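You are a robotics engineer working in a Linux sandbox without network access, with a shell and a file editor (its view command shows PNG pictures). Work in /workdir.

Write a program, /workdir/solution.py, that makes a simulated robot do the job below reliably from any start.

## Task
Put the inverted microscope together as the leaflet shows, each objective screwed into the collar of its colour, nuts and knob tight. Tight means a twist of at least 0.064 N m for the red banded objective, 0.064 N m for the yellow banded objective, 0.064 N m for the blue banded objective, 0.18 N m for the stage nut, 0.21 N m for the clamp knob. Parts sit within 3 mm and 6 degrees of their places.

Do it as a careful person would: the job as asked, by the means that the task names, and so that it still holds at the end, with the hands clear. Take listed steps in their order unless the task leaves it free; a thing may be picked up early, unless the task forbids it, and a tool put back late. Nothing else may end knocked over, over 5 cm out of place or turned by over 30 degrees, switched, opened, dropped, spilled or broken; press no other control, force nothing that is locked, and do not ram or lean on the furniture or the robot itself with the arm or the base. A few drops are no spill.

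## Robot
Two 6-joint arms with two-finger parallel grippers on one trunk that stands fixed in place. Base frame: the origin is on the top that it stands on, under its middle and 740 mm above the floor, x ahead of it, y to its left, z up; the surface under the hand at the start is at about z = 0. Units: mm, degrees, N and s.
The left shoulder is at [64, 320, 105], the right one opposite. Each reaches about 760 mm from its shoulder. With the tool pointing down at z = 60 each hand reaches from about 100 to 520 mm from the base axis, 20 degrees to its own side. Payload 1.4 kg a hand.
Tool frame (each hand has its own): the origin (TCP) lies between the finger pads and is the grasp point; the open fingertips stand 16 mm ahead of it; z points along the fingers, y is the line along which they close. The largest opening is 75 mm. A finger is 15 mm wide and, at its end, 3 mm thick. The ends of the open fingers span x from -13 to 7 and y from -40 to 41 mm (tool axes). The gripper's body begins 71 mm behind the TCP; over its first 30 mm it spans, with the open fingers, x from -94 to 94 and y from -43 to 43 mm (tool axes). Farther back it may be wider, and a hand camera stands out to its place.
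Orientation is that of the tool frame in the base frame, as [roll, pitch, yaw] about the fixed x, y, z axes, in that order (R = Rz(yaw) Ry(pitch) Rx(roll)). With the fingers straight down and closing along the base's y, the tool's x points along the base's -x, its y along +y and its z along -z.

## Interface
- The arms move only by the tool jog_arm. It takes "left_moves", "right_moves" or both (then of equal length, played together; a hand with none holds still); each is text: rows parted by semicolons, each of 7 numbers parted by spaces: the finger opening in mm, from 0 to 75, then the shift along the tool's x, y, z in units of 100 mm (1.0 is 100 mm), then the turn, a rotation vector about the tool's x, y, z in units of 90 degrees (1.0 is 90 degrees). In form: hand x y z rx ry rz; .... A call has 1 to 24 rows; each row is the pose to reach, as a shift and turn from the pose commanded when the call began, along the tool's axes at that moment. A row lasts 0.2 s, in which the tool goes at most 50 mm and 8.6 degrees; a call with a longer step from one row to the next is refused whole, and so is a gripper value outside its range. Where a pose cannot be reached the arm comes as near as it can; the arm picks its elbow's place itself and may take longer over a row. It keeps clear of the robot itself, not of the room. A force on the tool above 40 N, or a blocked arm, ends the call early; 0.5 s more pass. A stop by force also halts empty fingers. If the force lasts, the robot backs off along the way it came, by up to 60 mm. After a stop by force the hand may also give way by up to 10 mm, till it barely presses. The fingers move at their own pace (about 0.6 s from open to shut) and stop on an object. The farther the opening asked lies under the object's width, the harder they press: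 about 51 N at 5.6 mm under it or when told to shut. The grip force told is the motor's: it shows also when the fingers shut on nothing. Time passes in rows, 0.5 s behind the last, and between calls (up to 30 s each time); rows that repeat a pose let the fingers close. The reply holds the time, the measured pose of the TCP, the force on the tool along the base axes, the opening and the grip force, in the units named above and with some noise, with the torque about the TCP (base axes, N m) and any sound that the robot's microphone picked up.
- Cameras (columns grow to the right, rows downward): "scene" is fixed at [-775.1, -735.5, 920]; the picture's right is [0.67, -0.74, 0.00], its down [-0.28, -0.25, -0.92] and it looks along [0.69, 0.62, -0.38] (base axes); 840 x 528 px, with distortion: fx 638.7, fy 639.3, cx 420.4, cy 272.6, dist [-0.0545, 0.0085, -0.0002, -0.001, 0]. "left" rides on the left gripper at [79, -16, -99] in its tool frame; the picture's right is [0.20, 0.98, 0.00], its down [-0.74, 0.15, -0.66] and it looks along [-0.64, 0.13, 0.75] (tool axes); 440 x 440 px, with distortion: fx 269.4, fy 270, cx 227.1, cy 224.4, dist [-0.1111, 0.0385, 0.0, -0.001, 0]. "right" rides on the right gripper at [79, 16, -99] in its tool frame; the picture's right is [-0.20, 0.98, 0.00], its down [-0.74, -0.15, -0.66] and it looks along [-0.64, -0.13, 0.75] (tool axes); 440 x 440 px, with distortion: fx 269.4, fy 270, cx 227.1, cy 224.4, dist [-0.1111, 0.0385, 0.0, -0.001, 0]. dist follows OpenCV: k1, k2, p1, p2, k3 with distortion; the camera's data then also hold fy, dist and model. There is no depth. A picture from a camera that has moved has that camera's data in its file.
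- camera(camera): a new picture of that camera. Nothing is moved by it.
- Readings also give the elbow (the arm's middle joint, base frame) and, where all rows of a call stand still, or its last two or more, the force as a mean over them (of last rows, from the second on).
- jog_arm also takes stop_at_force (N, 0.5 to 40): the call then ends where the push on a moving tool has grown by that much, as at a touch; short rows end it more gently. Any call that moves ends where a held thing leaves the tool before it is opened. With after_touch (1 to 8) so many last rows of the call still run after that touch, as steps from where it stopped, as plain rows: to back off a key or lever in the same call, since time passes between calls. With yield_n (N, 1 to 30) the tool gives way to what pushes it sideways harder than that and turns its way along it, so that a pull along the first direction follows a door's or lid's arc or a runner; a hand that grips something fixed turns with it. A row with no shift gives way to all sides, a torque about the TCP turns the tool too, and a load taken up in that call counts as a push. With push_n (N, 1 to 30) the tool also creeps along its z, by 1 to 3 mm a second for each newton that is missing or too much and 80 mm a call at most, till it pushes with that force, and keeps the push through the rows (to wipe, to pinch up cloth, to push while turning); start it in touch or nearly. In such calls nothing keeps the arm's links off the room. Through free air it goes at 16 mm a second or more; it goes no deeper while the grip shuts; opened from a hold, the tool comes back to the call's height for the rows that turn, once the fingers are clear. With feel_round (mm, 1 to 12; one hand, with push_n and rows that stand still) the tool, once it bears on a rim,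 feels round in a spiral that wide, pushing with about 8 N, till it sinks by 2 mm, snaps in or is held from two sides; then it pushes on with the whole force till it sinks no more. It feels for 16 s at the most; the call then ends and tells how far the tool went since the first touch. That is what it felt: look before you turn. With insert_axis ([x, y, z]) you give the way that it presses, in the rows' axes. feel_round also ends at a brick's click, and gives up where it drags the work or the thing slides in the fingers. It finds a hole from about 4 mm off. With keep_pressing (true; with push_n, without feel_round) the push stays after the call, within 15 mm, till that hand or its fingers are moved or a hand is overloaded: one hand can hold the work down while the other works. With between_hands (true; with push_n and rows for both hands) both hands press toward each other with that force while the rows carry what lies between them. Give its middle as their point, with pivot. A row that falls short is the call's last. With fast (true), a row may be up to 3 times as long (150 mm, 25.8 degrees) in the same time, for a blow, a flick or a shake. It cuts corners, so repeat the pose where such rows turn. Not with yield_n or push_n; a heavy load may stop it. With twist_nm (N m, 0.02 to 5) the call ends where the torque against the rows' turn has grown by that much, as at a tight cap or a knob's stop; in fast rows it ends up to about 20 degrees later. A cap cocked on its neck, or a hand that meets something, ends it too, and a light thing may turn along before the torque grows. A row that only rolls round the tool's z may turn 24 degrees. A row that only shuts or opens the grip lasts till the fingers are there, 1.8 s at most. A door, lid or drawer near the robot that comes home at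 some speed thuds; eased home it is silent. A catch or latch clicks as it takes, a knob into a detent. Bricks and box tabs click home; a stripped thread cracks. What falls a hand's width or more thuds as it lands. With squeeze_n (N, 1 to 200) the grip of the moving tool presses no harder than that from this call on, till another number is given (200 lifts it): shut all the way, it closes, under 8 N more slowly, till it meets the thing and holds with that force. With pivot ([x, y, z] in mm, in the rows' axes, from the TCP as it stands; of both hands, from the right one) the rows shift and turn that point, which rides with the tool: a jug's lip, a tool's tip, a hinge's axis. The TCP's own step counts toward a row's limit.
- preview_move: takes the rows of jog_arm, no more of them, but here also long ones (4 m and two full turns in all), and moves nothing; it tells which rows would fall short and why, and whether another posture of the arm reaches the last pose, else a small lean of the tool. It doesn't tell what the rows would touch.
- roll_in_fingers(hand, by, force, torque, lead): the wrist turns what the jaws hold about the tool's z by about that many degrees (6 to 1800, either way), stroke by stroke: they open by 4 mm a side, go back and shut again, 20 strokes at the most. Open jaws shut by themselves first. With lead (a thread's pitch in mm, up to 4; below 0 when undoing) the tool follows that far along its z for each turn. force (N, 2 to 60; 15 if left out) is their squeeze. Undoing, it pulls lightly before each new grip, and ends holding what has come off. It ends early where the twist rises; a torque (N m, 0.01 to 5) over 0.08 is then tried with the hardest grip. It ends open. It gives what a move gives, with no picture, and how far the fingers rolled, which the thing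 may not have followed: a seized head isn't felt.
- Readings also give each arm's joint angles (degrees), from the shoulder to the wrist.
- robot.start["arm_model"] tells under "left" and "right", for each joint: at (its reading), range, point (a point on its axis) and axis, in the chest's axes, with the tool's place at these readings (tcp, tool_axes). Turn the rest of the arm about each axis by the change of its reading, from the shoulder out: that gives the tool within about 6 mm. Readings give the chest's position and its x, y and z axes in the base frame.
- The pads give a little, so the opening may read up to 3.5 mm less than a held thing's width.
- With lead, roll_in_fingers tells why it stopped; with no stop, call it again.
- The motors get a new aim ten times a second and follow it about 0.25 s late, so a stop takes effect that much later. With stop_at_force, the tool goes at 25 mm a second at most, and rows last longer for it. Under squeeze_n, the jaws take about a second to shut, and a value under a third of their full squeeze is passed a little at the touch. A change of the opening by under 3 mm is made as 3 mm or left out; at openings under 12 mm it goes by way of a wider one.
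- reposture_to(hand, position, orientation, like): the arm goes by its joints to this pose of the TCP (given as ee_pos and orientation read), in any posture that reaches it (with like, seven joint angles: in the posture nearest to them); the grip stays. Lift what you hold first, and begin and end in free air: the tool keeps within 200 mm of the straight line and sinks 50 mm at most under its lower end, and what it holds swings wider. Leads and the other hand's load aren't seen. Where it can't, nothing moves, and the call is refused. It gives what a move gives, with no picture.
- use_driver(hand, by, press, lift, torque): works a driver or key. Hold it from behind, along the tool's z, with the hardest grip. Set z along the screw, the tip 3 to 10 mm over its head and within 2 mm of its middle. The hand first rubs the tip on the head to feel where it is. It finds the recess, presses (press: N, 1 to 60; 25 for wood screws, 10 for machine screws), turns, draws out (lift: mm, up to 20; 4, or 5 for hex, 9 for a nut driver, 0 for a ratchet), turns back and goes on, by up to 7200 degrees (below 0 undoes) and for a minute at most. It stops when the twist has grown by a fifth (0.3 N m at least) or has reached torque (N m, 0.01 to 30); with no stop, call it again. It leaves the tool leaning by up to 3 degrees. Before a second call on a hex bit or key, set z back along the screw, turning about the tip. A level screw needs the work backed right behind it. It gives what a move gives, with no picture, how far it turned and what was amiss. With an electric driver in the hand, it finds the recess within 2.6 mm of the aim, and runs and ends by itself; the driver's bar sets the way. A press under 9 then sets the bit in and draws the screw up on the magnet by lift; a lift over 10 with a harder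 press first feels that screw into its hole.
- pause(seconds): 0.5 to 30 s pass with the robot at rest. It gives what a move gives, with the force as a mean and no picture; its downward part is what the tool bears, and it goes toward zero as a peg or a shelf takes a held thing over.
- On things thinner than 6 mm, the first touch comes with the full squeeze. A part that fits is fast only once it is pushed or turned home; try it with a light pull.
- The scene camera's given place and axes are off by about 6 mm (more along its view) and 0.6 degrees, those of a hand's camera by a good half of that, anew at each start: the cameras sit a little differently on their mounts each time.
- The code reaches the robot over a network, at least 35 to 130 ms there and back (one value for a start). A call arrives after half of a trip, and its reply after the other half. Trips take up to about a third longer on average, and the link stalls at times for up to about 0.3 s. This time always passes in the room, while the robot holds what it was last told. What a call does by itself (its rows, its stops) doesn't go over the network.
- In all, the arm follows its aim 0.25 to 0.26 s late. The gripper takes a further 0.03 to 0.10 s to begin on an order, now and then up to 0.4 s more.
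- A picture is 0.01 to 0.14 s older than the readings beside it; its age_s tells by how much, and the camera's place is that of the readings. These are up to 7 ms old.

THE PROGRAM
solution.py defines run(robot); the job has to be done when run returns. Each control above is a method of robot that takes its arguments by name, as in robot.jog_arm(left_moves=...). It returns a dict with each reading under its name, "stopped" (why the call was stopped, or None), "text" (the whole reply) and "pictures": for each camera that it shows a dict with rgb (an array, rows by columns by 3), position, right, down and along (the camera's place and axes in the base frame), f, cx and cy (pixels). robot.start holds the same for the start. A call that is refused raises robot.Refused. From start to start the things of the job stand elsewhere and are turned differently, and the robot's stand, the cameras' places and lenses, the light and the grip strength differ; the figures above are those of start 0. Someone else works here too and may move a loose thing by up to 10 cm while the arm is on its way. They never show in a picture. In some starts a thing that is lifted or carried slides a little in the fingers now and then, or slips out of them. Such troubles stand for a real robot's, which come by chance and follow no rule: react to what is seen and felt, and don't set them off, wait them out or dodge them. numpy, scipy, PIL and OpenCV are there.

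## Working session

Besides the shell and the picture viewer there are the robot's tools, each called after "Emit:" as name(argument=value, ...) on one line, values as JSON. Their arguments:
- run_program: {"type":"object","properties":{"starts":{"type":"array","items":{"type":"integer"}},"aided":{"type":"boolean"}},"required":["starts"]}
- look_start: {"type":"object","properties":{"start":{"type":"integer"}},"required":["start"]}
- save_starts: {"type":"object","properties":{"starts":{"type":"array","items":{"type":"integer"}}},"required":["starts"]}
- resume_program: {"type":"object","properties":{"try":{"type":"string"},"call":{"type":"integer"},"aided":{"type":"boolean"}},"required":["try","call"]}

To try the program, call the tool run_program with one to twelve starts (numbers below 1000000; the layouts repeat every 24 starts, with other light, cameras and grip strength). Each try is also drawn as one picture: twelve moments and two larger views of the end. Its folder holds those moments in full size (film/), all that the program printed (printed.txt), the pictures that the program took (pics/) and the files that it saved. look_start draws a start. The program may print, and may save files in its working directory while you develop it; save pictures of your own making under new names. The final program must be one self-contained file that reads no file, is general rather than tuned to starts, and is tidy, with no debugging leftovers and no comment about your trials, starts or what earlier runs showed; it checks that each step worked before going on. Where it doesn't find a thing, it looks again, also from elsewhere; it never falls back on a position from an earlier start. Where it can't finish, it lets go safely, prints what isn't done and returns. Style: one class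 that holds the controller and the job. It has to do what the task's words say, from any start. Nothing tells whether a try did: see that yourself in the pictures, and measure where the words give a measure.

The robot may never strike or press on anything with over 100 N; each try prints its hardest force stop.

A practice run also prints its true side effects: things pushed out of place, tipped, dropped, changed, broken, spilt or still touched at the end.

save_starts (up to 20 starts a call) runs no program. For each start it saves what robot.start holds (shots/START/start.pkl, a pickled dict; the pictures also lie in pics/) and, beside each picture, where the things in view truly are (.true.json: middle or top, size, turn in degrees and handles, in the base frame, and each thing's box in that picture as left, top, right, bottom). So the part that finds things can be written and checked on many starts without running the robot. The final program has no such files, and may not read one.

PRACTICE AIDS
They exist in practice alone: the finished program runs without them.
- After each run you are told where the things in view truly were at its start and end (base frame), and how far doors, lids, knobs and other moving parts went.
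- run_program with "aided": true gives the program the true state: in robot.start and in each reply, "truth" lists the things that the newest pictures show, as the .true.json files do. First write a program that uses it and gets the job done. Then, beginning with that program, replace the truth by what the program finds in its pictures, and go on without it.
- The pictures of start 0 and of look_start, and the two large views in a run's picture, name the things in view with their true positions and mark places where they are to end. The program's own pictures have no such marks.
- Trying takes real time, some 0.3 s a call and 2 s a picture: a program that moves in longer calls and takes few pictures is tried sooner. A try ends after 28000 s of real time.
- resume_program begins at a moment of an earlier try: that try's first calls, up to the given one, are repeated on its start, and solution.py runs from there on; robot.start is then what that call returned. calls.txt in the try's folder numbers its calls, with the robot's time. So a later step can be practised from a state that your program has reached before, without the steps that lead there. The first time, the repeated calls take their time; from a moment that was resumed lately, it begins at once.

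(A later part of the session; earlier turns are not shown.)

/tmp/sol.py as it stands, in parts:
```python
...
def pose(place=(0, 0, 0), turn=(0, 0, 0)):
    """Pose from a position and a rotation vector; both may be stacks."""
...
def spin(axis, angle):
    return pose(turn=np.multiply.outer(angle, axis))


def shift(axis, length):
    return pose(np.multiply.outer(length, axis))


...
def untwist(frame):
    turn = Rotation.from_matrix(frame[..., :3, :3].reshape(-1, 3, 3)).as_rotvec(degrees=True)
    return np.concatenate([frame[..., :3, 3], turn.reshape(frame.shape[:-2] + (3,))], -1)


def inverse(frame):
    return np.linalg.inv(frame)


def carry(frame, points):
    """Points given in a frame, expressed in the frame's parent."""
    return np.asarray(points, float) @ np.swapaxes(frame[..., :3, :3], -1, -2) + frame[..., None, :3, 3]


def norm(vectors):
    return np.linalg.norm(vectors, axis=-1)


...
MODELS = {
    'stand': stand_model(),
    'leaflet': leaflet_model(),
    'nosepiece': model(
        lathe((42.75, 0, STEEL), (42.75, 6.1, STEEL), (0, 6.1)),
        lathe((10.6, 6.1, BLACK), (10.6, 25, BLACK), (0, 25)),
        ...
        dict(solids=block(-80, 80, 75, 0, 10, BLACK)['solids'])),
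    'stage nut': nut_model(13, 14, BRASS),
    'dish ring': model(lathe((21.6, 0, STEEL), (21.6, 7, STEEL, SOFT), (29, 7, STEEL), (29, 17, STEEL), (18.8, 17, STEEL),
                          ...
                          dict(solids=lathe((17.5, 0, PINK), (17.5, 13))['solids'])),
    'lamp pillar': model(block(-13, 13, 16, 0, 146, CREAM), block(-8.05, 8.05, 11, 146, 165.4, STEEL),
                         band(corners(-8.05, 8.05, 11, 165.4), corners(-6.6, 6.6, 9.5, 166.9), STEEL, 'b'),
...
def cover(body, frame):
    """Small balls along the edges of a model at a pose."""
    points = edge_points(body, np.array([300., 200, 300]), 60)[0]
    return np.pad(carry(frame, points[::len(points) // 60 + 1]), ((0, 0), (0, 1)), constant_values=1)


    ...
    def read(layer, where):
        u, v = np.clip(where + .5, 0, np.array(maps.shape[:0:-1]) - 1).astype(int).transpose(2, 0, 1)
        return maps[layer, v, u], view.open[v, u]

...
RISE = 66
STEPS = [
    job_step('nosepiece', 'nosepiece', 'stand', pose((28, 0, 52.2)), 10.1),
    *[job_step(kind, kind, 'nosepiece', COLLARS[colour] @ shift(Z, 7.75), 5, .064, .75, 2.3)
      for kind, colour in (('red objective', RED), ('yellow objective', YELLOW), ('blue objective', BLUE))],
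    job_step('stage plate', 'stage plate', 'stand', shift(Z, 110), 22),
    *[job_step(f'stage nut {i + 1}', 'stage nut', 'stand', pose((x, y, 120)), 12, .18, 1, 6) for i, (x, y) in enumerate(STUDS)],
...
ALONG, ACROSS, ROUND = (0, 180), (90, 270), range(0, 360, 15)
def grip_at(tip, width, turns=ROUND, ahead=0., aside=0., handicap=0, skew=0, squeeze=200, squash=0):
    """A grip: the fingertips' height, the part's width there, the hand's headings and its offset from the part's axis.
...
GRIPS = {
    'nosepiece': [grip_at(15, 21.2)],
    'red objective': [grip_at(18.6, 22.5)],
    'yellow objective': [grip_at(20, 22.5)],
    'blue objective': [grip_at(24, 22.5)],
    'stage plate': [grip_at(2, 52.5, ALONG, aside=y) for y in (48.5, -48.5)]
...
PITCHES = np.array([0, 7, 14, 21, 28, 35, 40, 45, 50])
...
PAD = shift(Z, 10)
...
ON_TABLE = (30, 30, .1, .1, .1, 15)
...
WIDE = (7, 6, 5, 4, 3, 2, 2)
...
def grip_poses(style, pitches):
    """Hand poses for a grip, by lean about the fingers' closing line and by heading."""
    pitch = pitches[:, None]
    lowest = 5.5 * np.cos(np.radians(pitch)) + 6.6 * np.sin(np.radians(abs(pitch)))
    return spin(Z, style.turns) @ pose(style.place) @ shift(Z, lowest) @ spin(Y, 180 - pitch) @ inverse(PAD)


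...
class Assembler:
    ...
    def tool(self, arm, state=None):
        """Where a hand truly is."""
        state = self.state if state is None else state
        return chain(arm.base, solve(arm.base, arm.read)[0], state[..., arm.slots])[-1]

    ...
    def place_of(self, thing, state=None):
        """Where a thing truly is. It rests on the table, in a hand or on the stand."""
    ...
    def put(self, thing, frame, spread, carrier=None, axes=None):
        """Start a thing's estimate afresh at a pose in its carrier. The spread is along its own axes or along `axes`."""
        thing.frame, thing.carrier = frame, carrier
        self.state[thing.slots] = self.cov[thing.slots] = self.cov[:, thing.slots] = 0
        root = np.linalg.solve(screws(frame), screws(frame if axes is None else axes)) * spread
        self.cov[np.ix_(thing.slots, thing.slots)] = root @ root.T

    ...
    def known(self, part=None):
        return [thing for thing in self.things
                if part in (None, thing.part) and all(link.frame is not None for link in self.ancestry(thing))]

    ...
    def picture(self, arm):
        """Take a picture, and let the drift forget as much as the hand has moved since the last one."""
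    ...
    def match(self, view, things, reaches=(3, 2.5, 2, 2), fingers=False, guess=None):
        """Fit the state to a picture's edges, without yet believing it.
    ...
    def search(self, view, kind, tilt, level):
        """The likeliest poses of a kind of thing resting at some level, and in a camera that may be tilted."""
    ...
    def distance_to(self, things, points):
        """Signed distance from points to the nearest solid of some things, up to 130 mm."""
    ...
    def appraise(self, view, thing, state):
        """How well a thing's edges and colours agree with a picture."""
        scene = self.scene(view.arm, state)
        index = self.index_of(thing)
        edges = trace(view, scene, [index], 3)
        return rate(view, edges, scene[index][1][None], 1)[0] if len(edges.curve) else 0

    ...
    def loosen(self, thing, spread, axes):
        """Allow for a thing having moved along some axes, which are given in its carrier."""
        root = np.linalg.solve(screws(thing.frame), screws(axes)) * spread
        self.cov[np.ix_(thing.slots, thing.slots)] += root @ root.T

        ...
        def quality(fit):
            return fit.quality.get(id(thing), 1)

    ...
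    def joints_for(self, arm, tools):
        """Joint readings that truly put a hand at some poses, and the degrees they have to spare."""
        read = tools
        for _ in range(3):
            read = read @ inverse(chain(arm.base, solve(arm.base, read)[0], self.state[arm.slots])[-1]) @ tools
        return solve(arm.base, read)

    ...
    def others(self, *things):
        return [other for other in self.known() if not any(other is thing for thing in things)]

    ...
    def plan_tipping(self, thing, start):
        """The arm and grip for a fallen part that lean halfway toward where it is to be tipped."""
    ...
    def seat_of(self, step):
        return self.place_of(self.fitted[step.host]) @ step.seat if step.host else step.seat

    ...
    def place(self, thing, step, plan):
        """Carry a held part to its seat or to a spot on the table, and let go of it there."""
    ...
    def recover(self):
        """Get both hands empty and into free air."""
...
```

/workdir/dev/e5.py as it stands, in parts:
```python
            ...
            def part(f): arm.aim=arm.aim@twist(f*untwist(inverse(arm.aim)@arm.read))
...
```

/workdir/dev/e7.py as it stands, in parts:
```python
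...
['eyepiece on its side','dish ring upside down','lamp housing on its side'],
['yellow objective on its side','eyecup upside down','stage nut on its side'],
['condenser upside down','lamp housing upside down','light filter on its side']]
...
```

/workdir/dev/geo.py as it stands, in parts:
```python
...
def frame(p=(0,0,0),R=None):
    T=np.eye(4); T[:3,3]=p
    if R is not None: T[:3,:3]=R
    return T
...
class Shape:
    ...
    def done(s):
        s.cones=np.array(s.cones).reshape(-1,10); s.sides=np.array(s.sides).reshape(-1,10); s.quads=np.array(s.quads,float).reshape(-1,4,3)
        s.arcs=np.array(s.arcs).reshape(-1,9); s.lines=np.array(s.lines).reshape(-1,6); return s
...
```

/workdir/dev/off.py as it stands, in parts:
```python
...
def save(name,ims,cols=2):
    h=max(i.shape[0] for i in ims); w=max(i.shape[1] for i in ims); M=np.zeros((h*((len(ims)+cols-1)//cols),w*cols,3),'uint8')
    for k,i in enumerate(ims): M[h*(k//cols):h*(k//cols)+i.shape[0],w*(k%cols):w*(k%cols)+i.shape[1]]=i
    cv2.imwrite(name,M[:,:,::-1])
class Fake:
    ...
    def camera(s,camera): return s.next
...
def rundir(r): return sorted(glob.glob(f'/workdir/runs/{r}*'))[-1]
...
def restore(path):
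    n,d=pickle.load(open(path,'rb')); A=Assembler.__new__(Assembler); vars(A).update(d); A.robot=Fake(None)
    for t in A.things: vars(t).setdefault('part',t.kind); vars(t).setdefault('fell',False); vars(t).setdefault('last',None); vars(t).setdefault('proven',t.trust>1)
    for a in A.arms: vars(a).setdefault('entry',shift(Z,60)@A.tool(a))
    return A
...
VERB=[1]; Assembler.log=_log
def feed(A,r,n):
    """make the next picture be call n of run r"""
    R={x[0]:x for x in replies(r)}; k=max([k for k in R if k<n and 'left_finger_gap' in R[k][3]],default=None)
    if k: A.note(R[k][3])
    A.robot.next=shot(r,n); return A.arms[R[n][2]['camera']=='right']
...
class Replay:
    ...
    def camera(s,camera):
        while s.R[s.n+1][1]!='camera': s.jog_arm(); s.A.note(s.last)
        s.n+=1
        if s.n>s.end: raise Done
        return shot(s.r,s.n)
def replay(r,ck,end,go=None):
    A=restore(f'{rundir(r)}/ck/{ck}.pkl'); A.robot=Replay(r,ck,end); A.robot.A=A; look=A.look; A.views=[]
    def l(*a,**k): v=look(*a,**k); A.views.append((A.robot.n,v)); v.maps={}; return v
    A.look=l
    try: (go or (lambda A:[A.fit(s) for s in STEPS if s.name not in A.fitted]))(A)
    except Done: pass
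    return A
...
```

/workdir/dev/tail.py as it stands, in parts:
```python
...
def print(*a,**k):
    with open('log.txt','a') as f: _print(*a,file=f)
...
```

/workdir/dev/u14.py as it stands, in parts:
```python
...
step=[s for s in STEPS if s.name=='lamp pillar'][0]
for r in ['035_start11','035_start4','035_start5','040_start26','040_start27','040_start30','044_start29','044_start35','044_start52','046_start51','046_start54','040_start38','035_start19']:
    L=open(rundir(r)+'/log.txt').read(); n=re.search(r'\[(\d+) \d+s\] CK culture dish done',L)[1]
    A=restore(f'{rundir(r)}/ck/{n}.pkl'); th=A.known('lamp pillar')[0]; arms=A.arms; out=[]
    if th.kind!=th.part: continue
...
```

View /workdir/v/b.png

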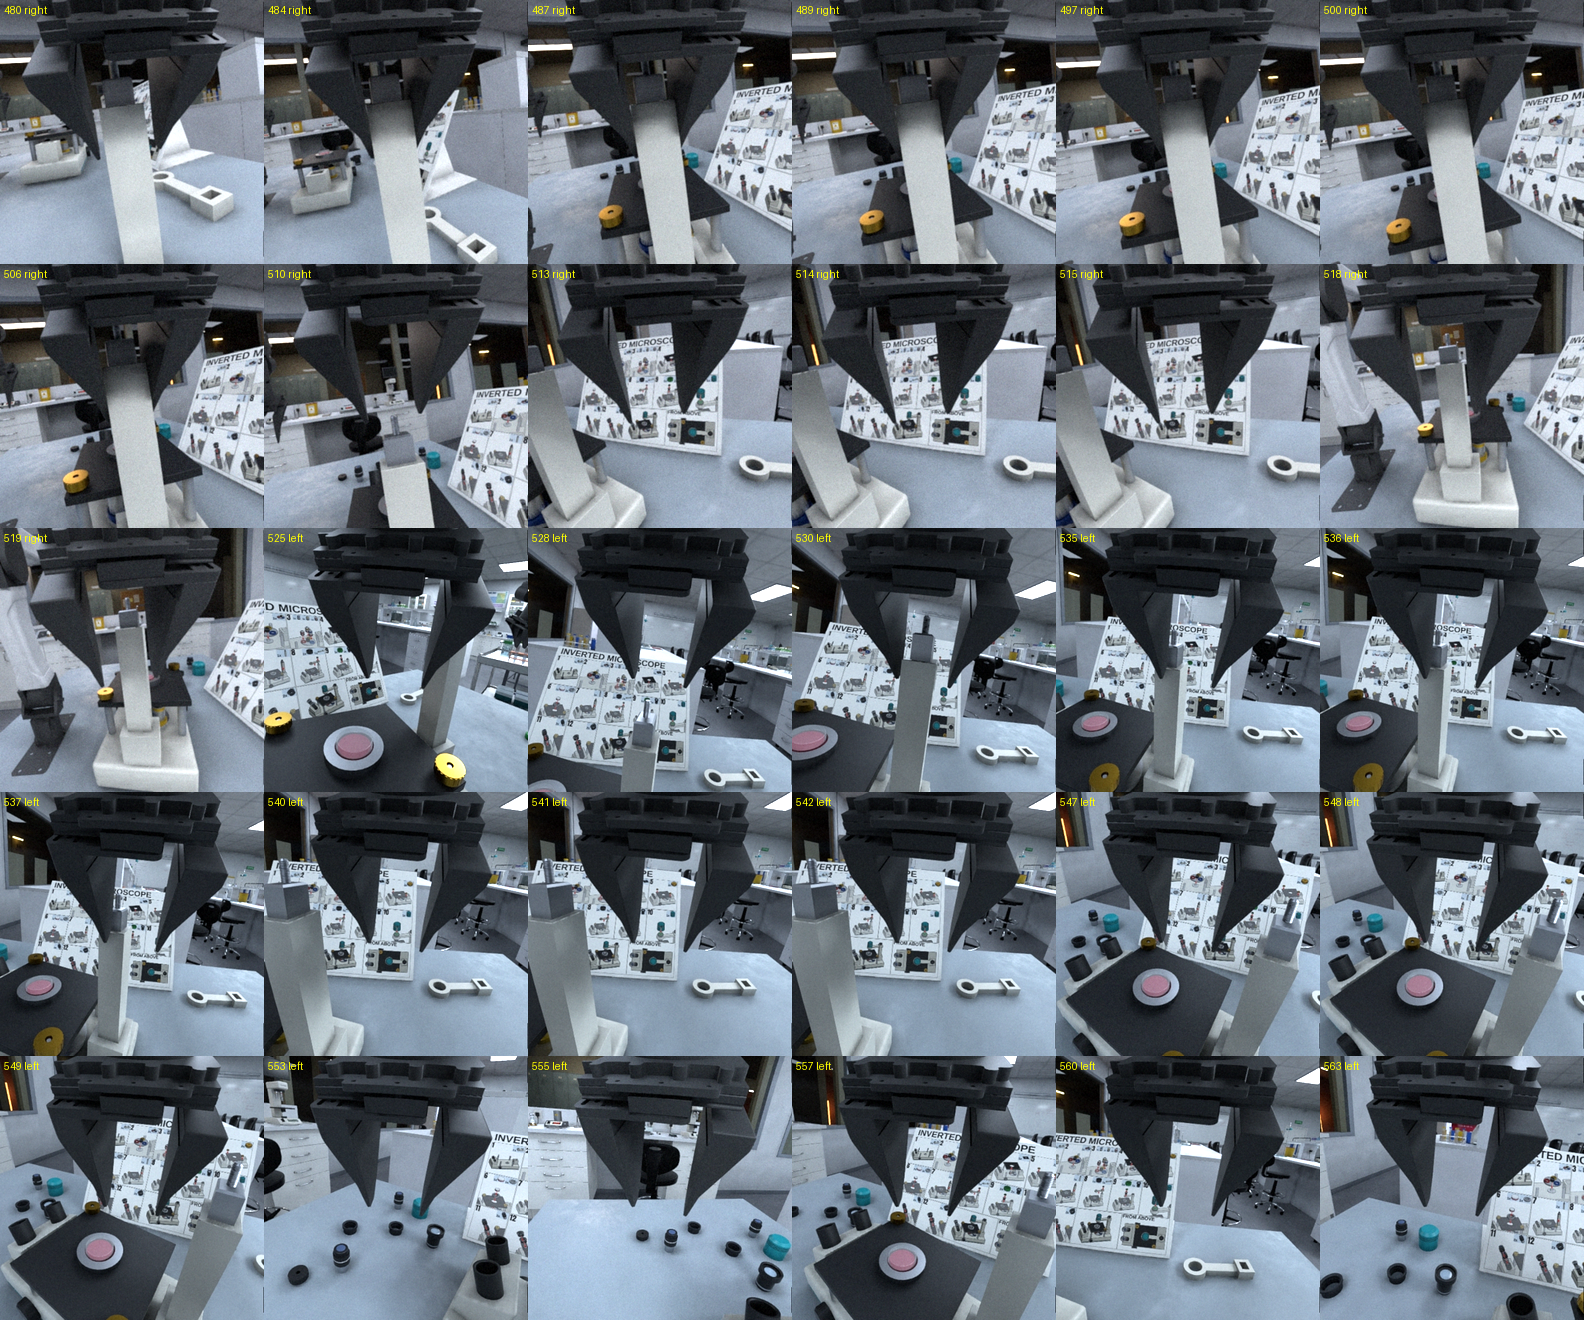

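```bash
cd /workdir; grep -h "\] plan " runs/04[046]_*/log.txt runs/035_*/log.txt | grep " right " | sed -E 's/.*plan (.*) right cost ([0-9]+).*/\1 \2/' | sort | uniq -c; echo; grep -h "\] plan " runs/04[046]_*/log.txt runs/035_*/log.txt | grep " left " | sed -E 's/.*plan (.*) left cost ([0-9]+).*/\2 \1/' | awk '$1>40' | sort -n | uniq -c | tail -20
cd dev; cat > u15.py <<'EOF'
from off import *
r='046_start54'
VERB[0]=0
step=[s for s in STEPS if s.name=='lamp pillar'][0]
def go(A):
    A.recover(); A.fit(step)
A=replay(r,550,569,go)
arm=A.arms[1]; th=arm.held; print(th.kind, A.robot.n)
VERB[0]=1
del A.look; A.robot=Fake(None); A.views=None; dump=pickle.dumps({k:v for k,v in vars(A).items() if k!='robot'}); pickle.dump((569,pickle.loads(dump)),open('/tmp/ck569.pkl','wb'))
feed(A,r,570); view=A.picture(arm)
cam=A.camera(arm); down=cam[:3,:3].T@-Z
A.loosen(th,.7*np.array((3, .3, 4, .7, 2, .5)),PAD)
f0=th.frame.copy(); tool=A.tool(arm)
for d in range(-6,52,3):
    th.frame=inverse(tool)@shift(Z,-d)@tool@f0; t=time.process_time()
    ap=A.appraise(view,th,A.state); t1=time.process_time()-t
    fit=A.match(view,[th],WIDE); q=fit.quality[id(th)]
    print(d,round(ap,2),'fit',round(q,2),round(q*A.appraise(view,th,fit.state),2),(fit.state-A.state)[th.slots],round(fit.surprise),round(t1,3),round(time.process_time()-t,3))
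EOF
ulimit -v 2500000; timeout 250 python3 u15.py 2>&1 | tail -24 | cut -c1-220
```

```text
      1 culture dish 39
      2 lamp arm 44
      1 lamp arm 46
      1 lamp pillar 41
      1 lamp pillar 46
      1 lamp pillar 48
      1 lamp pillar 49
      1 lamp pillar 50
      4 lamp pillar 51
      1 lamp pillar 52
      2 lamp pillar 53
      1 lamp pillar 55
      2 lamp pillar 57
      1 lamp pillar on its edge 24
      2 lamp pillar on its side 24

      1 44 lamp pillar
      1 50 culture dish
lamp pillar 570
-6 0.35 fit 0.57 0.35 [-1.15  1.76 -0.4   0.92 -0.85 -0.2 ] 2 0.296 0.446
-3 0.34 fit 0.57 0.34 [-0.62  1.63  0.99  0.8  -1.3  -0.14] 3 0.016 0.186
0 0.32 fit 0.55 0.28 [ 0.43  1.54  0.13  0.97 -0.74  0.19] 3 0.017 0.185
3 0.31 fit 0.59 0.31 [ 0.47  1.45 -0.48  0.7  -1.74 -0.25] 3 0.016 0.177
6 0.33 fit 0.62 0.35 [ 0.14  1.65 -0.19  0.79 -1.53 -0.17] 3 0.016 0.179
9 0.31 fit 0.53 0.26 [ 1.81  1.05  1.54  0.44 -2.3  -0.35] 3 0.016 0.183
12 0.3 fit 0.52 0.27 [-0.99  1.83 -1.11  0.87 -0.03 -0.12] 2 0.016 0.183
15 0.31 fit 0.53 0.28 [-1.39  1.99  0.39  1.03  0.36 -0.29] 2 0.016 0.183
18 0.33 fit 0.55 0.28 [-0.62  1.75  0.62  0.84 -0.19 -0.39] 2 0.016 0.196
21 0.33 fit 0.58 0.29 [ 0.28  1.47  1.03  0.7  -0.34 -0.3 ] 1 0.017 0.185
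24 0.36 fit 0.69 0.33 [ 1.81  1.19 -1.53  0.64 -0.48 -0.09] 1 0.016 0.174
27 0.4 fit 0.83 0.54 [-0.72  1.7  -0.25  0.69 -0.35 -0.68] 3 0.016 0.177
30 0.36 fit 0.74 0.47 [0.97 1.66 1.42 0.89 0.55 1.24] 4 0.016 0.176
33 0.35 fit 0.62 0.31 [ 2.16  1.24  1.95  0.54 -0.92  0.37] 2 0.016 0.182
36 0.32 fit 0.56 0.27 [-0.14  1.81  1.6   0.75  0.03  0.36] 2 0.016 0.182
39 0.32 fit 0.46 0.21 [ 1.93  1.35  1.26  0.54 -0.83  0.4 ] 2 0.016 0.176
42 0.32 fit 0.42 0.19 [ 2.31  1.21 -0.25  0.45 -1.09  0.18] 2 0.016 0.175
45 0.32 fit 0.35 0.15 [ 3.6   1.02 -1.26  0.39 -1.48  0.21] 2 0.015 0.169
48 0.32 fit 0.32 0.14 [ 4.5   0.87  0.59  0.34 -2.    0.01] 2 0.016 0.174
51 0.33 fit 0.4 0.19 [-1.37  2.28  1.15  0.95  0.85  0.36] 4 0.015 0.168
```

```bash
cd /workdir/dev; cat ed.py; cat mc2.py | head -40; cat > u16.py <<'EOF'
from off import *
import re
r='046_start22'
L=open(rundir(r)+'/log.txt').read(); n=re.search(r'\[(\d+) \d+s\] CK stage nut 1 done',L)[1]
A=restore(f'{rundir(r)}/ck/{n}.pkl')
lf=A.known('leaflet')[0]; F=A.place_of(lf); print('leaflet',untwist(F),'stand',untwist(A.place_of(A.known('stand')[0])))
th=[t for t in A.known('stage nut') if t.carrier is None][0]
print('nut in leaflet frame',carry(inverse(F),[[478,209,13]]))
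th.kind='stage nut on its side'
for x in (-8,-12,-16,-20,-25):
  for yaw in (60,75,90,105,120,240,255,270,285,300):
    A.put(th,F@pose((x,0,0),yaw*Z),ON_TABLE); here=A.place_of(th); out=[]
    for style in GRIPS[th.kind]:
        g=here@spin(Z,style.skew)@grip_poses(style,PITCHES); arm=A.arms[0]
        poses=shift(Z,np.array([0,.3,1])*RISE)@g[...,None,:,:]; j,sp=A.joints_for(arm,poses)
        room=A.room(arm,j,style.gap,A.others(th),-8); room=np.minimum(room.min(-1),room[...,-1]-6); room[sp.min(-1)<2]=-99
        out.append(round(room.max()))
    print(x,yaw,out)
EOF
ulimit -v 2500000; timeout 250 python3 u16.py 2>&1 | tail -54 | cut -c1-220
```

```text
def sub(path, old, new):
    path='/workdir/src/'+{'a':'a_head.py','b':'b_see.py','c':'c_move.py','d':'d_job.py'}[path]
    s=open(path).read(); assert s.count(old)==1, (s.count(old), old); open(path,'w').write(s.replace(old,new))
def redef(path, name, new):
    """replace a method (or top-level def) by name"""
    import re
    path='/workdir/src/'+{'a':'a_head.py','b':'b_see.py','c':'c_move.py','d':'d_job.py'}[path]
    s=open(path).read(); m=re.search(r'^( *)def '+name+r'\(.*?(?=\n\n+ {0,4}(?:def |@|# ---|class |[A-Z_]+ = )|\Z)',s,re.S|re.M); assert m,name
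    if new: s=s[:m.start()]+new.strip('\n')+s[m.end():]
    else: s=s[:m.start()]+s[m.end():].lstrip('\n')
    open(path,'w').write(s.rstrip('\n')+'\n')
from mc import *
C=pickle.load(open('mc.pkl','rb')); R=pickle.load(open('mcr.pkl','rb'))
for c,r in zip(C,R):
    if r[:3].any(): continue
    A,th=load(c); F=c[3]; g0=GRIPS[th.kind]; x,y,tip,w,_,_=g0[0]; L=2*MODELS[th.part].centre[2]; xm=MODELS[th.kind].centre[0]
    ends=[(0,-xm,tip,L,[90],0),(0,xm,tip,L,[270],0)] if L<60 else []
    pts=cover(MODELS[th.kind],F)[:,:3]; near=sorted((round(A.distance_to([o],pts).min()),o.kind) for o in A.others(th))[:2]
    b=F[:3,3]-A.arms[0].base[:3,3]; hd=np.degrees(np.arctan2(b[1],b[0])); out=[]
    GRIPS[th.kind]=g0+ends
    P=sol.PITCHES; sol.PITCHES=np.array([-7,-14,-21,-28,-35]); out.append(A.plan(th,F,F).cost); sol.PITCHES=np.array([55,60,65]); out.append(A.plan(th,F,F).cost); sol.PITCHES=P
    o=A.others; A.others=lambda *t:[k for k in o(*t) if k.carrier is not None or k.kind in('stand','leaflet')]; out.append(A.plan(th,F,F).cost)
    A.others=lambda *t:[]; out.append(A.plan(th,F,F).cost); GRIPS[th.kind]=g0
    print(th.part[:12].ljust(12),F[:2,3].round(),'reach',round(norm(b)),'rel',round((untwist(F)[5]-hd+90)%180-90),near,'skew',int(r[3]),'neg/steep/noloose/free',np.isfinite(out)*1)
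leaflet [494.45 227.19   0.06  -0.1   -0.09  -0.3 ] stand [ 301.29  289.28    0.26    0.05   -0.08 -106.08]
nut in leaflet frame [[-16.33 -18.29  12.93]]
-8 60 [-15, -23, -14, -99, -19]
-8 75 [-16, -22, -18, -99, -19]
-8 90 [-17, -21, -21, -99, -16]
-8 105 [-16, -19, -22, -99, -7]
-8 120 [-15, -18, -23, -99, -5]
-8 240 [-15, -23, -14, -19, -99]
-8 255 [-16, -22, -18, -19, -99]
-8 270 [-17, -21, -21, -16, -99]
-8 285 [-16, -19, -22, -8, -99]
-8 300 [-15, -18, -23, -8, -99]
-12 60 [-11, -19, -10, -99, -19]
-12 75 [-13, -19, -15, -99, -18]
-12 90 [-14, -18, -18, -99, -13]
-12 105 [-13, -16, -20, -99, -11]
-12 120 [-12, -17, -19, -99, -2]
-12 240 [-11, -19, -10, -17, -99]
-12 255 [-13, -19, -15, -17, -99]
-12 270 [-14, -18, -18, -13, -99]
-12 285 [-13, -16, -20, -7, -99]
-12 300 [-12, -17, -19, -5, -99]
-16 60 [-8, -16, -7, -99, -19]
-16 75 [-10, -16, -11, -99, -19]
-16 90 [-11, -15, -14, -99, -15]
-16 105 [-10, -13, -16, -99, -13]
-16 120 [-9, -18, -16, -99, 1]
-16 240 [-8, -16, -7, -19, -99]
-16 255 [-10, -16, -11, -19, -99]
-16 270 [-11, -15, -14, -13, -99]
-16 285 [-10, -13, -16, -11, -99]
-16 300 [-9, -18, -16, -2, -99]
-20 60 [-4, -14, -4, -99, -19]
-20 75 [-6, -13, -8, -99, -19]
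-20 90 [-7, -12, -11, -99, -19]
-20 105 [-6, -14, -13, -99, -10]
-20 120 [-6, -19, -14, -99, 0]
-20 240 [-4, -14, -4, -19, -99]
-20 255 [-6, -13, -8, -19, -99]
-20 270 [-7, -12, -11, -16, -99]
-20 285 [-6, -14, -13, -11, -99]
-20 300 [-6, -19, -14, 2, -99]
-25 60 [0, -9, 0, -99, -19]
-25 75 [-2, -9, -3, -99, -21]
-25 90 [-3, -8, -6, -99, -16]
-25 105 [-2, -11, -9, -99, -14]
-25 120 [-4, -18, -9, -99, -3]
-25 240 [0, -9, 0, -18, -99]
-25 255 [-2, -9, -3, -19, -99]
-25 270 [-3, -8, -6, -16, -99]
-25 285 [-2, -11, -9, -10, -99]
-25 300 [-4, -18, -9, 5, -99]
```

```bash
cd /workdir/dev; cat > u17.py <<'EOF'
from off import *
import re
r='046_start22'
L=open(rundir(r)+'/log.txt').read(); n=re.search(r'\[(\d+) \d+s\] CK stage nut 1 done',L)[1]
A=restore(f'{rundir(r)}/ck/{n}.pkl')
lf=A.known('leaflet')[0]; F=A.place_of(lf)
th=[t for t in A.known('stage nut') if t.carrier is None][0]
th.kind='stage nut on its side'
for yaw in (90,110):
    A.put(th,F@pose((-16,-18,0),yaw*Z),ON_TABLE); here=A.place_of(th)
    style=GRIPS[th.kind][4]; arm=A.arms[0]
    g=here@spin(Z,style.skew)@grip_poses(style,PITCHES)
    poses=shift(Z,np.array([0,.3,1])*RISE)@g[...,None,:,:]; j,sp=A.joints_for(arm,poses)
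    print('spare',sp.min(-1).ravel().round())
    for name,things in (('leaflet',[lf]),('rest',A.others(th,lf)),('none',[])):
        print(name); print(A.room(arm,j,style.gap,things,-8)[:,0].T.round())
    print(j[4,0,0])
EOF
ulimit -v 2500000; timeout 250 python3 u17.py 2>&1 | tail -54 | cut -c1-220; cd ..; python3 - <<'EOF'
from PIL import Image
import numpy as np
M=Image.new('RGB',(1400,700))
for k,(n,c) in enumerate((('382',(60,200,200,340)),('473',(70,290,210,430)))):
    im=Image.open(f'runs/045_start22/pics/{n}_left.png').convert('RGB').rotate(180).crop(c).resize((700,700),Image.BICUBIC); M.paste(Image.fromarray(np.clip(np.asarray(im)*1.7,0,255).astype('uint8')),(700*k,0))
M.save('v/b.png')
EOF
```

```text
spare [-3. 11. 23. 34. 45. 56. 53. 47. 41.]
leaflet
[[-34. -24.  -9.   5.   6.   6.   7.   7.   2.]
 [-27. -14.   1.  15.  16.  16.  17.  17.  17.]
 [ -4.   9.  24.  38.  39.  39.  40.  40.  40.]]
rest
[[ 12.   2. -10. -11. -20. -26. -28. -36. -42.]
 [ 20.   5.  -9. -21. -20. -26. -28. -28. -30.]
 [ 27.  36.  21.   6. -10. -25. -30. -28. -28.]]
none
[[12. 13. 13. 13. 13. 13. 13. 13.  2.]
 [32. 32. 33. 33. 33. 33. 33. 33. 22.]
 [78. 79. 79. 79. 79. 79. 79. 79. 68.]]
[-12.99  21.84 104.23  27.11   6.   -10.55]
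spare [-1. 10. 21. 30. 40. 49. 56. 52. 47.]
leaflet
[[-37. -27. -13.   0.   3.   3.   3.   4.   2.]
 [-30. -17.  -4.  10.  13.  13.  13.  13.  14.]
 [ -7.   6.  20.  33.  36.  36.  36.  36.  37.]]
rest
[[ 12.  13.   4.   2.   5.  -6. -16. -24. -26.]
 [ 32.  18.   5.  -3.  -4.  -0.  -1. -12. -22.]
 [ 34.  47.  34.  20.   7.  -2.  -4.  -3.  -7.]]
none
[[12. 13. 13. 13. 13. 13. 13. 13.  2.]
 [32. 32. 33. 33. 33. 33. 33. 33. 22.]
 [78. 79. 79. 79. 79. 79. 79. 79. 68.]]
[-15.14  23.57 101.2   32.27  15.67 -30.87]
```

View /workdir/v/b.png

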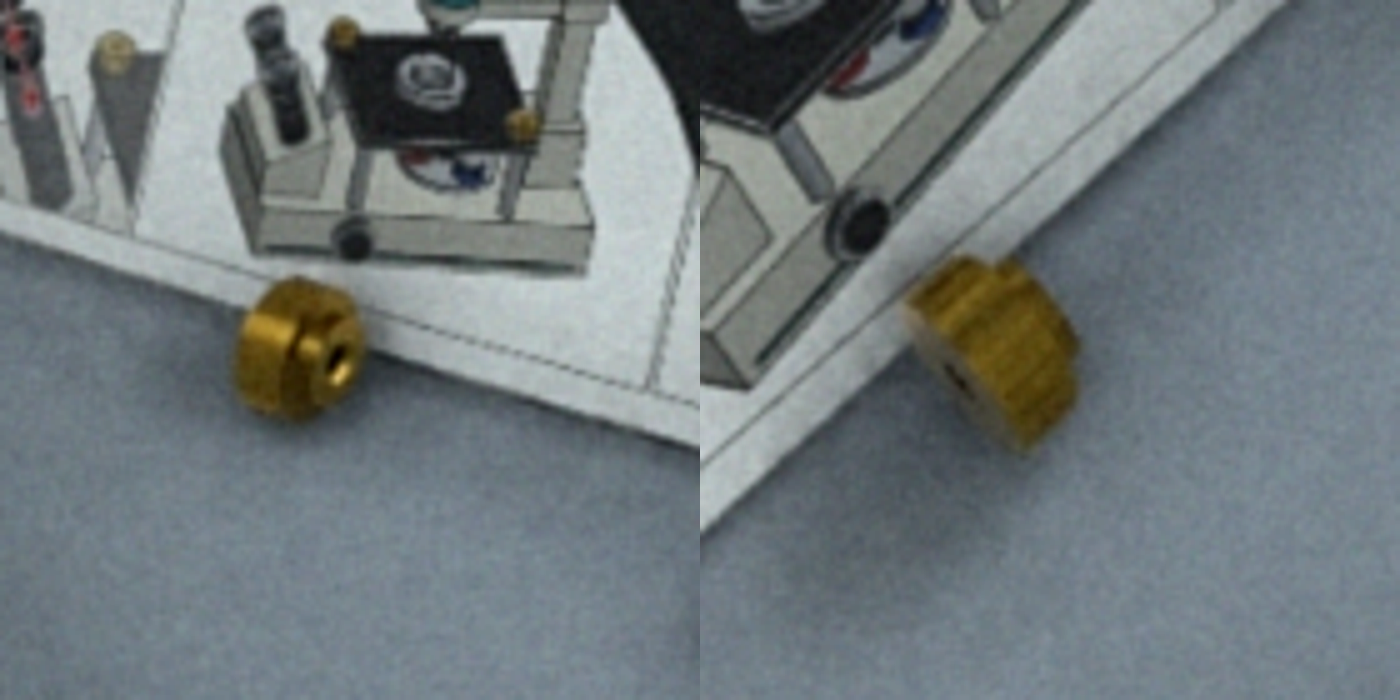

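```bash
cd /workdir/dev; cat mc.py; grep -h -A40 "slipped out" ../runs/04[046]_*/log.txt ../runs/035_*/log.txt | grep FOUND | cut -c1-90
```

```text
from off import *
import re
VERB[0]=0
def cases(N,seed=1,kinds=('objective','eyepiece','condenser','housing','pillar','eyecup','knob','nut','filter'),w=(6,4,1,1,1.5,1,.3,.5,.3)):
    rng=np.random.default_rng(seed); runs=[d for d in sorted(glob.glob('/workdir/runs/035_*')+glob.glob('/workdir/runs/040_*')) if 'put together' in open(d+'/log.txt').read()]
    out=[]
    while len(out)<N:
        d=rng.choice(runs); done=re.findall(r'\[(\d+) \d+s\] CK (.*) done',open(d+'/log.txt').read()); k=rng.choice(kinds,p=np.array(w)/sum(w))
        i=rng.choice([i for i,s in enumerate(STEPS) if k in s.kind]); ck=f'{d}/ck/{done[i-1][0]}.pkl'; A=restore(ck)
        c=[t for t in A.known(STEPS[i].kind) if t.carrier is None and t.kind==t.part]
        if not c: continue
        th=c[rng.integers(len(c))]; p=A.place_of(th)[:3,3]*[1,1,0]; th.kind=th.part+' on its side'; yaw=rng.uniform(0,360); dr=spin(Z,rng.uniform(0,360))[:3,0]; F=None
        for s in np.arange(0,rng.uniform(10,130),2):
            G=pose(p+dr*s,yaw*Z); pts=cover(MODELS[th.kind],G)[:,:3]
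            if A.distance_to(A.others(th),pts).min()<1 or norm(pts[:,:2]).min()<60 or min(norm((pts-a.base[:3,3])[:,:2]).min() for a in A.arms)<70: break
            F=G
        if F is not None: out.append((ck,[j for j,t in enumerate(A.things) if t is th][0],th.kind,F))
    return out
def load(c):
    A=restore(c[0]); th=A.things[c[1]]; th.kind=c[2]; A.put(th,c[3],ON_TABLE); return A,th
if __name__=='__main__':
    C=cases(400); pickle.dump(C,open('mc.pkl','wb')); res=[]; t=time.time()
    for c in C:
        A,th=load(c); F=c[3]; g0=GRIPS[th.kind]; r=[A.plan_tipping(th,F).cost, A.plan(th,F,F).cost]
        x,y,tip,w,_,_=g0[0]; L=2*MODELS[th.part].centre[2]; xm=MODELS[th.kind].centre[0]
        for g in ([(0,-xm,tip,L,[90],0),(0,xm,tip,L,[270],0)] if L<60 else g0, [(0,0,tip,w+10,(-25,25,155,205),0)]):
            GRIPS[th.kind]=g; r.append(A.plan(th,F,F).cost if np.isinf(r[:2]).all() else 0)
        GRIPS[th.kind]=g0; res.append(r)
    R=np.isfinite(res); pickle.dump(R,open('mcr.pkl','wb'))
    print(time.time()-t,'tip',R[:,0].mean(),'+across',R[:,:2].any(1).mean(),'+ends',R[:,:3].any(1).mean(),'+skew',R[:,[0,1,3]].any(1).mean(),'all',R.any(1).mean())
[221 486s] FOUND stage plate 0.77 [229.93   3.43 103.22] ['stage plate 0.77', 'stage plate
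[748 1544s] FOUND eyepiece on its side 0.7 [489.77 624.62 -35.32] ['eyepiece on its side 0
[74 178s] FOUND red objective on its side 0.63 [248.12 613.93 -74.96] ['red objective on i
[242 543s] FOUND blue objective on its side 0.58 [ 73.79 643.89 -70.04] ['blue objective o
[1043 2171s] FOUND eyepiece upside down 0.76 [251.93 653.28   0.03] ['eyepiece 0.58', 'eye
[1075 2238s] FOUND eyepiece on its side 0.62 [148.49 550.6  177.94] ['eyepiece on its side
[86 199s] FOUND red objective on its side 0.71 [160.69 471.64 131.37] ['red objective on i
[735 1574s] FOUND eyepiece upside down 0.75 [316.14 617.38   0.03] ['eyepiece upside down 
[142 344s] FOUND yellow objective on its side 0.64 [240.86 640.    -0.01 -29.3 ] ['yellow 
[792 1643s] FOUND eyepiece on its side 0.64 [384.71 468.5   -0.02 -58.68] ['eyepiece 0.68'
[831 1715s] FOUND eyepiece on its side 0.58 [437.54 511.29  -0.   -59.12] ['eyepiece on it
[61 174s] FOUND nosepiece 0.78 [256.51 531.52   0.   -89.73] ['nosepiece 0.78', 'nosepiece
[203 484s] FOUND blue objective on its side 0.76 [118.69 602.87   0.01 148.49] ['blue obje
[681 1412s] FOUND lamp housing upside down 0.65 [451.97 478.95   0.01  -0.01] ['lamp housi
[48 123s] FOUND nosepiece 0.73 [194.55 537.89  -0.   -92.2 ] ['nosepiece 0.73', 'nosepiece
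[558 1186s] FOUND lamp pillar 0.75 [ 335.11 -179.14   -0.04   87.86] ['lamp pillar 0.75', 
[66 163s] FOUND red objective 0.78 [215.61 618.54  -0.  ] ['red objective 0.78', 'red obje
[83 208s] FOUND red objective 0.7 [218.78 543.03  -0.01] ['red objective 0.70', 'red objec
[135 320s] FOUND clamp knob 0.87 [195.75 691.45   0.  ] []
[135 320s] FOUND yellow objective on its side 0.58 [247.42 662.27  59.85] ['yellow objecti
[471 1036s] FOUND lamp pillar 0.83 [ 381.71 -169.3    79.4 ] ['lamp pillar 0.83', 'lamp pi
```

```bash
cd /workdir/dev; cat > mc3.py <<'EOF'
from off import *
import re
VERB[0]=0
def cases(N,seed=2,kinds=('objective','eyepiece','condenser','housing','eyecup','knob','nut','filter'),w=(6,4,1,1,1,.7,1.4,.3)):
    rng=np.random.default_rng(seed); runs=[d for d in sorted(glob.glob('/workdir/runs/035_*')+glob.glob('/workdir/runs/04[046]_*')) if 'put together' in open(d+'/log.txt').read()]
    out=[]
    while len(out)<N:
        d=rng.choice(runs); done=re.findall(r'\[(\d+) \d+s\] CK (.*) done',open(d+'/log.txt').read()); k=rng.choice(kinds,p=np.array(w)/sum(w))
        i=rng.choice([i for i,s in enumerate(STEPS) if k in s.kind]); ck=f'{d}/ck/{done[i-1][0]}.pkl'; A=restore(ck)
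        c=[t for t in A.known(STEPS[i].kind) if t.carrier is None and t.kind==t.part]
        if not c: continue
        th=c[rng.integers(len(c))]; p=A.place_of(th)[:3,3]*[1,1,0]; q=A.seat_of(STEPS[i])[:3,3]*[1,1,0]; p=p+(q-p)*max(0,rng.uniform(-.6,.5))
        th.kind=th.part+' on its side'; yaw=rng.uniform(0,360); dr=spin(Z,yaw+90+rng.normal()*20)[:3,0]; F=None
        for s in np.arange(0,rng.uniform(10,170),2):
            G=pose(p+dr*s,yaw*Z); pts=cover(MODELS[th.kind],G)[:,:3]; lf=A.known('leaflet')
            if A.distance_to(A.others(th,*lf),pts).min()<1 or A.distance_to(lf,pts).min()<-4 or norm(pts[:,:2]).min()<60 or min(norm((pts-a.base[:3,3])[:,:2]).min() for a in A.arms)<50: break
            F=G
        if F is not None: out.append((ck,[j for j,t in enumerate(A.things) if t is th][0],th.kind,F))
    return out
def load(c):
    A=restore(c[0]); th=A.things[c[1]]; th.kind=c[2]; A.put(th,c[3],ON_TABLE); return A,th
def best(A,th,styles,pitches,leans=(0,),loose=False):
    F=A.place_of(th); fixed=[k for k in A.others(th) if loose or k.carrier is not None or k.kind in('stand','leaflet')]; b=-99
    for arm in A.arms:
        for st in styles:
          for lean in leans:
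            g=F@spin(Z,st.skew)@grip_poses(st,np.array(pitches))@PAD@spin(X,lean)@inverse(PAD)
            g=shift(Z,abs(np.sin(np.radians(lean)))*st.gap/2)@g
            j,sp=A.joints_for(arm,shift(Z,np.array([0,.3,1])*RISE)@g[...,None,:,:]); ok=sp.min(-1)>2
            if ok.any():
                room=A.room(arm,j[ok],st.gap,fixed,-8); b=max(b,np.minimum(room.min(-1),room[...,-1]-6).max())
    return b
if __name__=='__main__':
    C=cases(300); pickle.dump(C,open('mc3.pkl','wb')); bad=[]
    for c in C:
        A,th=load(c); b=best(A,th,GRIPS[th.kind],PITCHES)
        if b<1.2 and np.isinf(A.plan_tipping(th,c[3]).cost): bad.append(c)
    pickle.dump(bad,open('mc3b.pkl','wb')); print(len(bad),'of',len(C))
EOF
cat > mc4.py <<'EOF'
from mc3 import *
R=[]
for c in pickle.load(open('mc3b.pkl','rb')):
    A,th=load(c); F=c[3]; G=GRIPS[th.kind]; s0=G[0]; ends=G[3:]
    se=[grip_at(s.tip,s.width,s.turns,aside=s.place[1],skew=k) for s in ends for k in (25,-25)]
    s45=[grip_at(s0.tip,s0.width,ALONG,skew=k) for k in (45,-45)]
    s65=[grip_at(s0.tip,s0.width,ALONG,skew=k) for k in (65,-65)]
    r=[best(A,th,G,PITCHES),best(A,th,se,PITCHES),best(A,th,s45,PITCHES),best(A,th,G,[-7,-14,-21,-28,-35]),best(A,th,G,[55,62,70]),best(A,th,G,PITCHES,(-15,15))]
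    pts=cover(MODELS[th.kind],F)[:,:3]; near=sorted((round(A.distance_to([o],pts).min()),o.kind) for o in A.known('stand')+A.known('leaflet'))[0]
    R.append(r); print(th.part[:10].ljust(10),F[:2,3].round(),round(norm(F[:3,3]-A.arms[0].base[:3,3])),near,np.round(r))
R=np.array(R); names='now skewends skew45 neg steep lean'.split()
for m in (1.2,-2,-5):
    print(m,{n:int((R[:,[0,i]].max(1)>m).sum()) for i,n in enumerate(names)},'all',(R.max(1)>m).sum(),'of',len(R))
EOF
ulimit -v 2500000; timeout 280 python3 mc3.py 2>&1 | tail -3; timeout 250 python3 mc4.py 2>&1 | tail -64 | cut -c1-120
```

```text
39 of 300
stage nut  [361. 153.] 336 (13, 'stand') [ -3.   2.  -7.   1. -16.   5.]
eyepiece   [222. 454.] 223 (1, 'stand') [ -9. -18. -14.  -7.  -8.   1.]
red object [235. 451.] 231 (3, 'stand') [-13. -17. -19.  -9. -15.  -7.]
red object [229. 414.] 204 (2, 'stand') [ -6. -10. -21.  -6. -11.  -3.]
yellow obj [264. 470.] 265 (1, 'stand') [-13. -15. -20. -11. -12.  -7.]
lamp housi [440. 459.] 412 (2, 'stand') [ -5.   4.  -8. -13. -13.   1.]
red object [348. 485.] 342 (15, 'stand') [  0.   7.  -0.   5. -12.   9.]
eyepiece   [557. 515.] 541 (-3, 'leaflet') [-25. -50. -22. -99. -24. -17.]
condenser  [371. 450.] 346 (2, 'stand') [ -8. -10. -18.   0. -17.  -9.]
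stage nut  [497. 143.] 465 (-4, 'leaflet') [ -2. -10. -18. -19.  -9.   3.]
blue objec [ 61. 450.] 150 (130, 'leaflet') [ -6. -24. -66.  12. -94.   2.]
condenser  [474. 422.] 432 (-4, 'leaflet') [  1.  -6. -15.  -1.  -2.   4.]
stage nut  [409. 173.] 371 (2, 'stand') [-13. -15. -20.  -4. -20.  -8.]
condenser  [418. 452.] 389 (1, 'stand') [ -0.   2.  -2.   1. -16.   8.]
blue objec [134. 349.] 89 (80, 'stand') [-63. -87. -99. -59. -99. -32.]
eyepiece   [298. 486.] 302 (1, 'stand') [ -9.   5. -13.   8. -14.   2.]
eyepiece   [337. 482.] 331 (3, 'stand') [ -0. -10. -17.  -2.  -9. -11.]
stage nut  [422. 168.] 385 (3, 'stand') [-15. -11. -19. -14. -18. -17.]
condenser  [395. 447.] 365 (2, 'stand') [ -3. -14.   1.  -9.  -9.  -5.]
eyepiece   [599. 757.] 706 (130, 'leaflet') [-99. -99. -99. -99. -24. -99.]
eyepiece   [475. 363.] 420 (3, 'leaflet') [ -4.  -4. -15.  -5. -48. -20.]
light filt [59. 79.] 221 (108, 'stand') [-42. -27.  -9.  -9. -41. -17.]
stage nut  [344. 173.] 311 (25, 'stand') [-3.  4. -4.  4. -9. 13.]
stage nut  [560. 127.] 530 (14, 'leaflet') [-25. -23. -26. -66. -15. -12.]
light filt [ 15. -76.] 379 (130, 'leaflet') [-67. -81. -95. -98. -57. -40.]
eyepiece   [482. 445.] 446 (-4, 'leaflet') [  1.   9.   4. -12.  -7.  12.]
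lamp housi [587. 491.] 560 (-2, 'leaflet') [-29. -22. -40. -99. -27. -20.]
eyepiece   [336. 453.] 315 (2, 'stand') [ -5. -13. -13.   3. -25.  -1.]
eyepiece   [268. 454.] 259 (4, 'stand') [-11. -18. -14. -12. -11.  -6.]
yellow obj [296. 472.] 292 (2, 'stand') [-11. -16. -19.  -8. -13.  -5.]
stage nut  [422. 187.] 379 (3, 'stand') [-17. -18. -11. -14. -21. -13.]
red object [276. 457.] 267 (3, 'stand') [ -3. -16. -17.  -2. -12.   3.]
condenser  [390. 477.] 375 (1, 'stand') [ -4. -10. -16.  -4. -16.  -5.]
stage nut  [420. 277.] 361 (26, 'stand') [-19. -14. -20. -11. -41.  -1.]
yellow obj [346. 477.] 336 (1, 'stand') [ -4. -18. -22.  -5. -35. -10.]
eyepiece   [576. 733.] 673 (130, 'leaflet') [-99. -99. -99. -99.  -9. -99.]
lamp housi [548. 717.] 642 (111, 'leaflet') [-99.  15.  15. -99. -13.  20.]
red object [256. 451.] 247 (1, 'stand') [ -2.  11.   7.  -2. -11.   3.]
eyepiece   [623. 679.] 679 (130, 'leaflet') [-99. -99. -99. -99.  -7. -99.]
1.2 {'now': 0, 'skewends': 9, 'skew45': 3, 'neg': 6, 'steep': 0, 'lean': 12} all 14 of 39
-2 {'now': 5, 'skewends': 11, 'skew45': 8, 'neg': 11, 'steep': 5, 'lean': 17} all 19 of 39
-5 {'now': 14, 'skewends': 17, 'skew45': 15, 'neg': 19, 'steep': 14, 'lean': 22} all 24 of 39
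```

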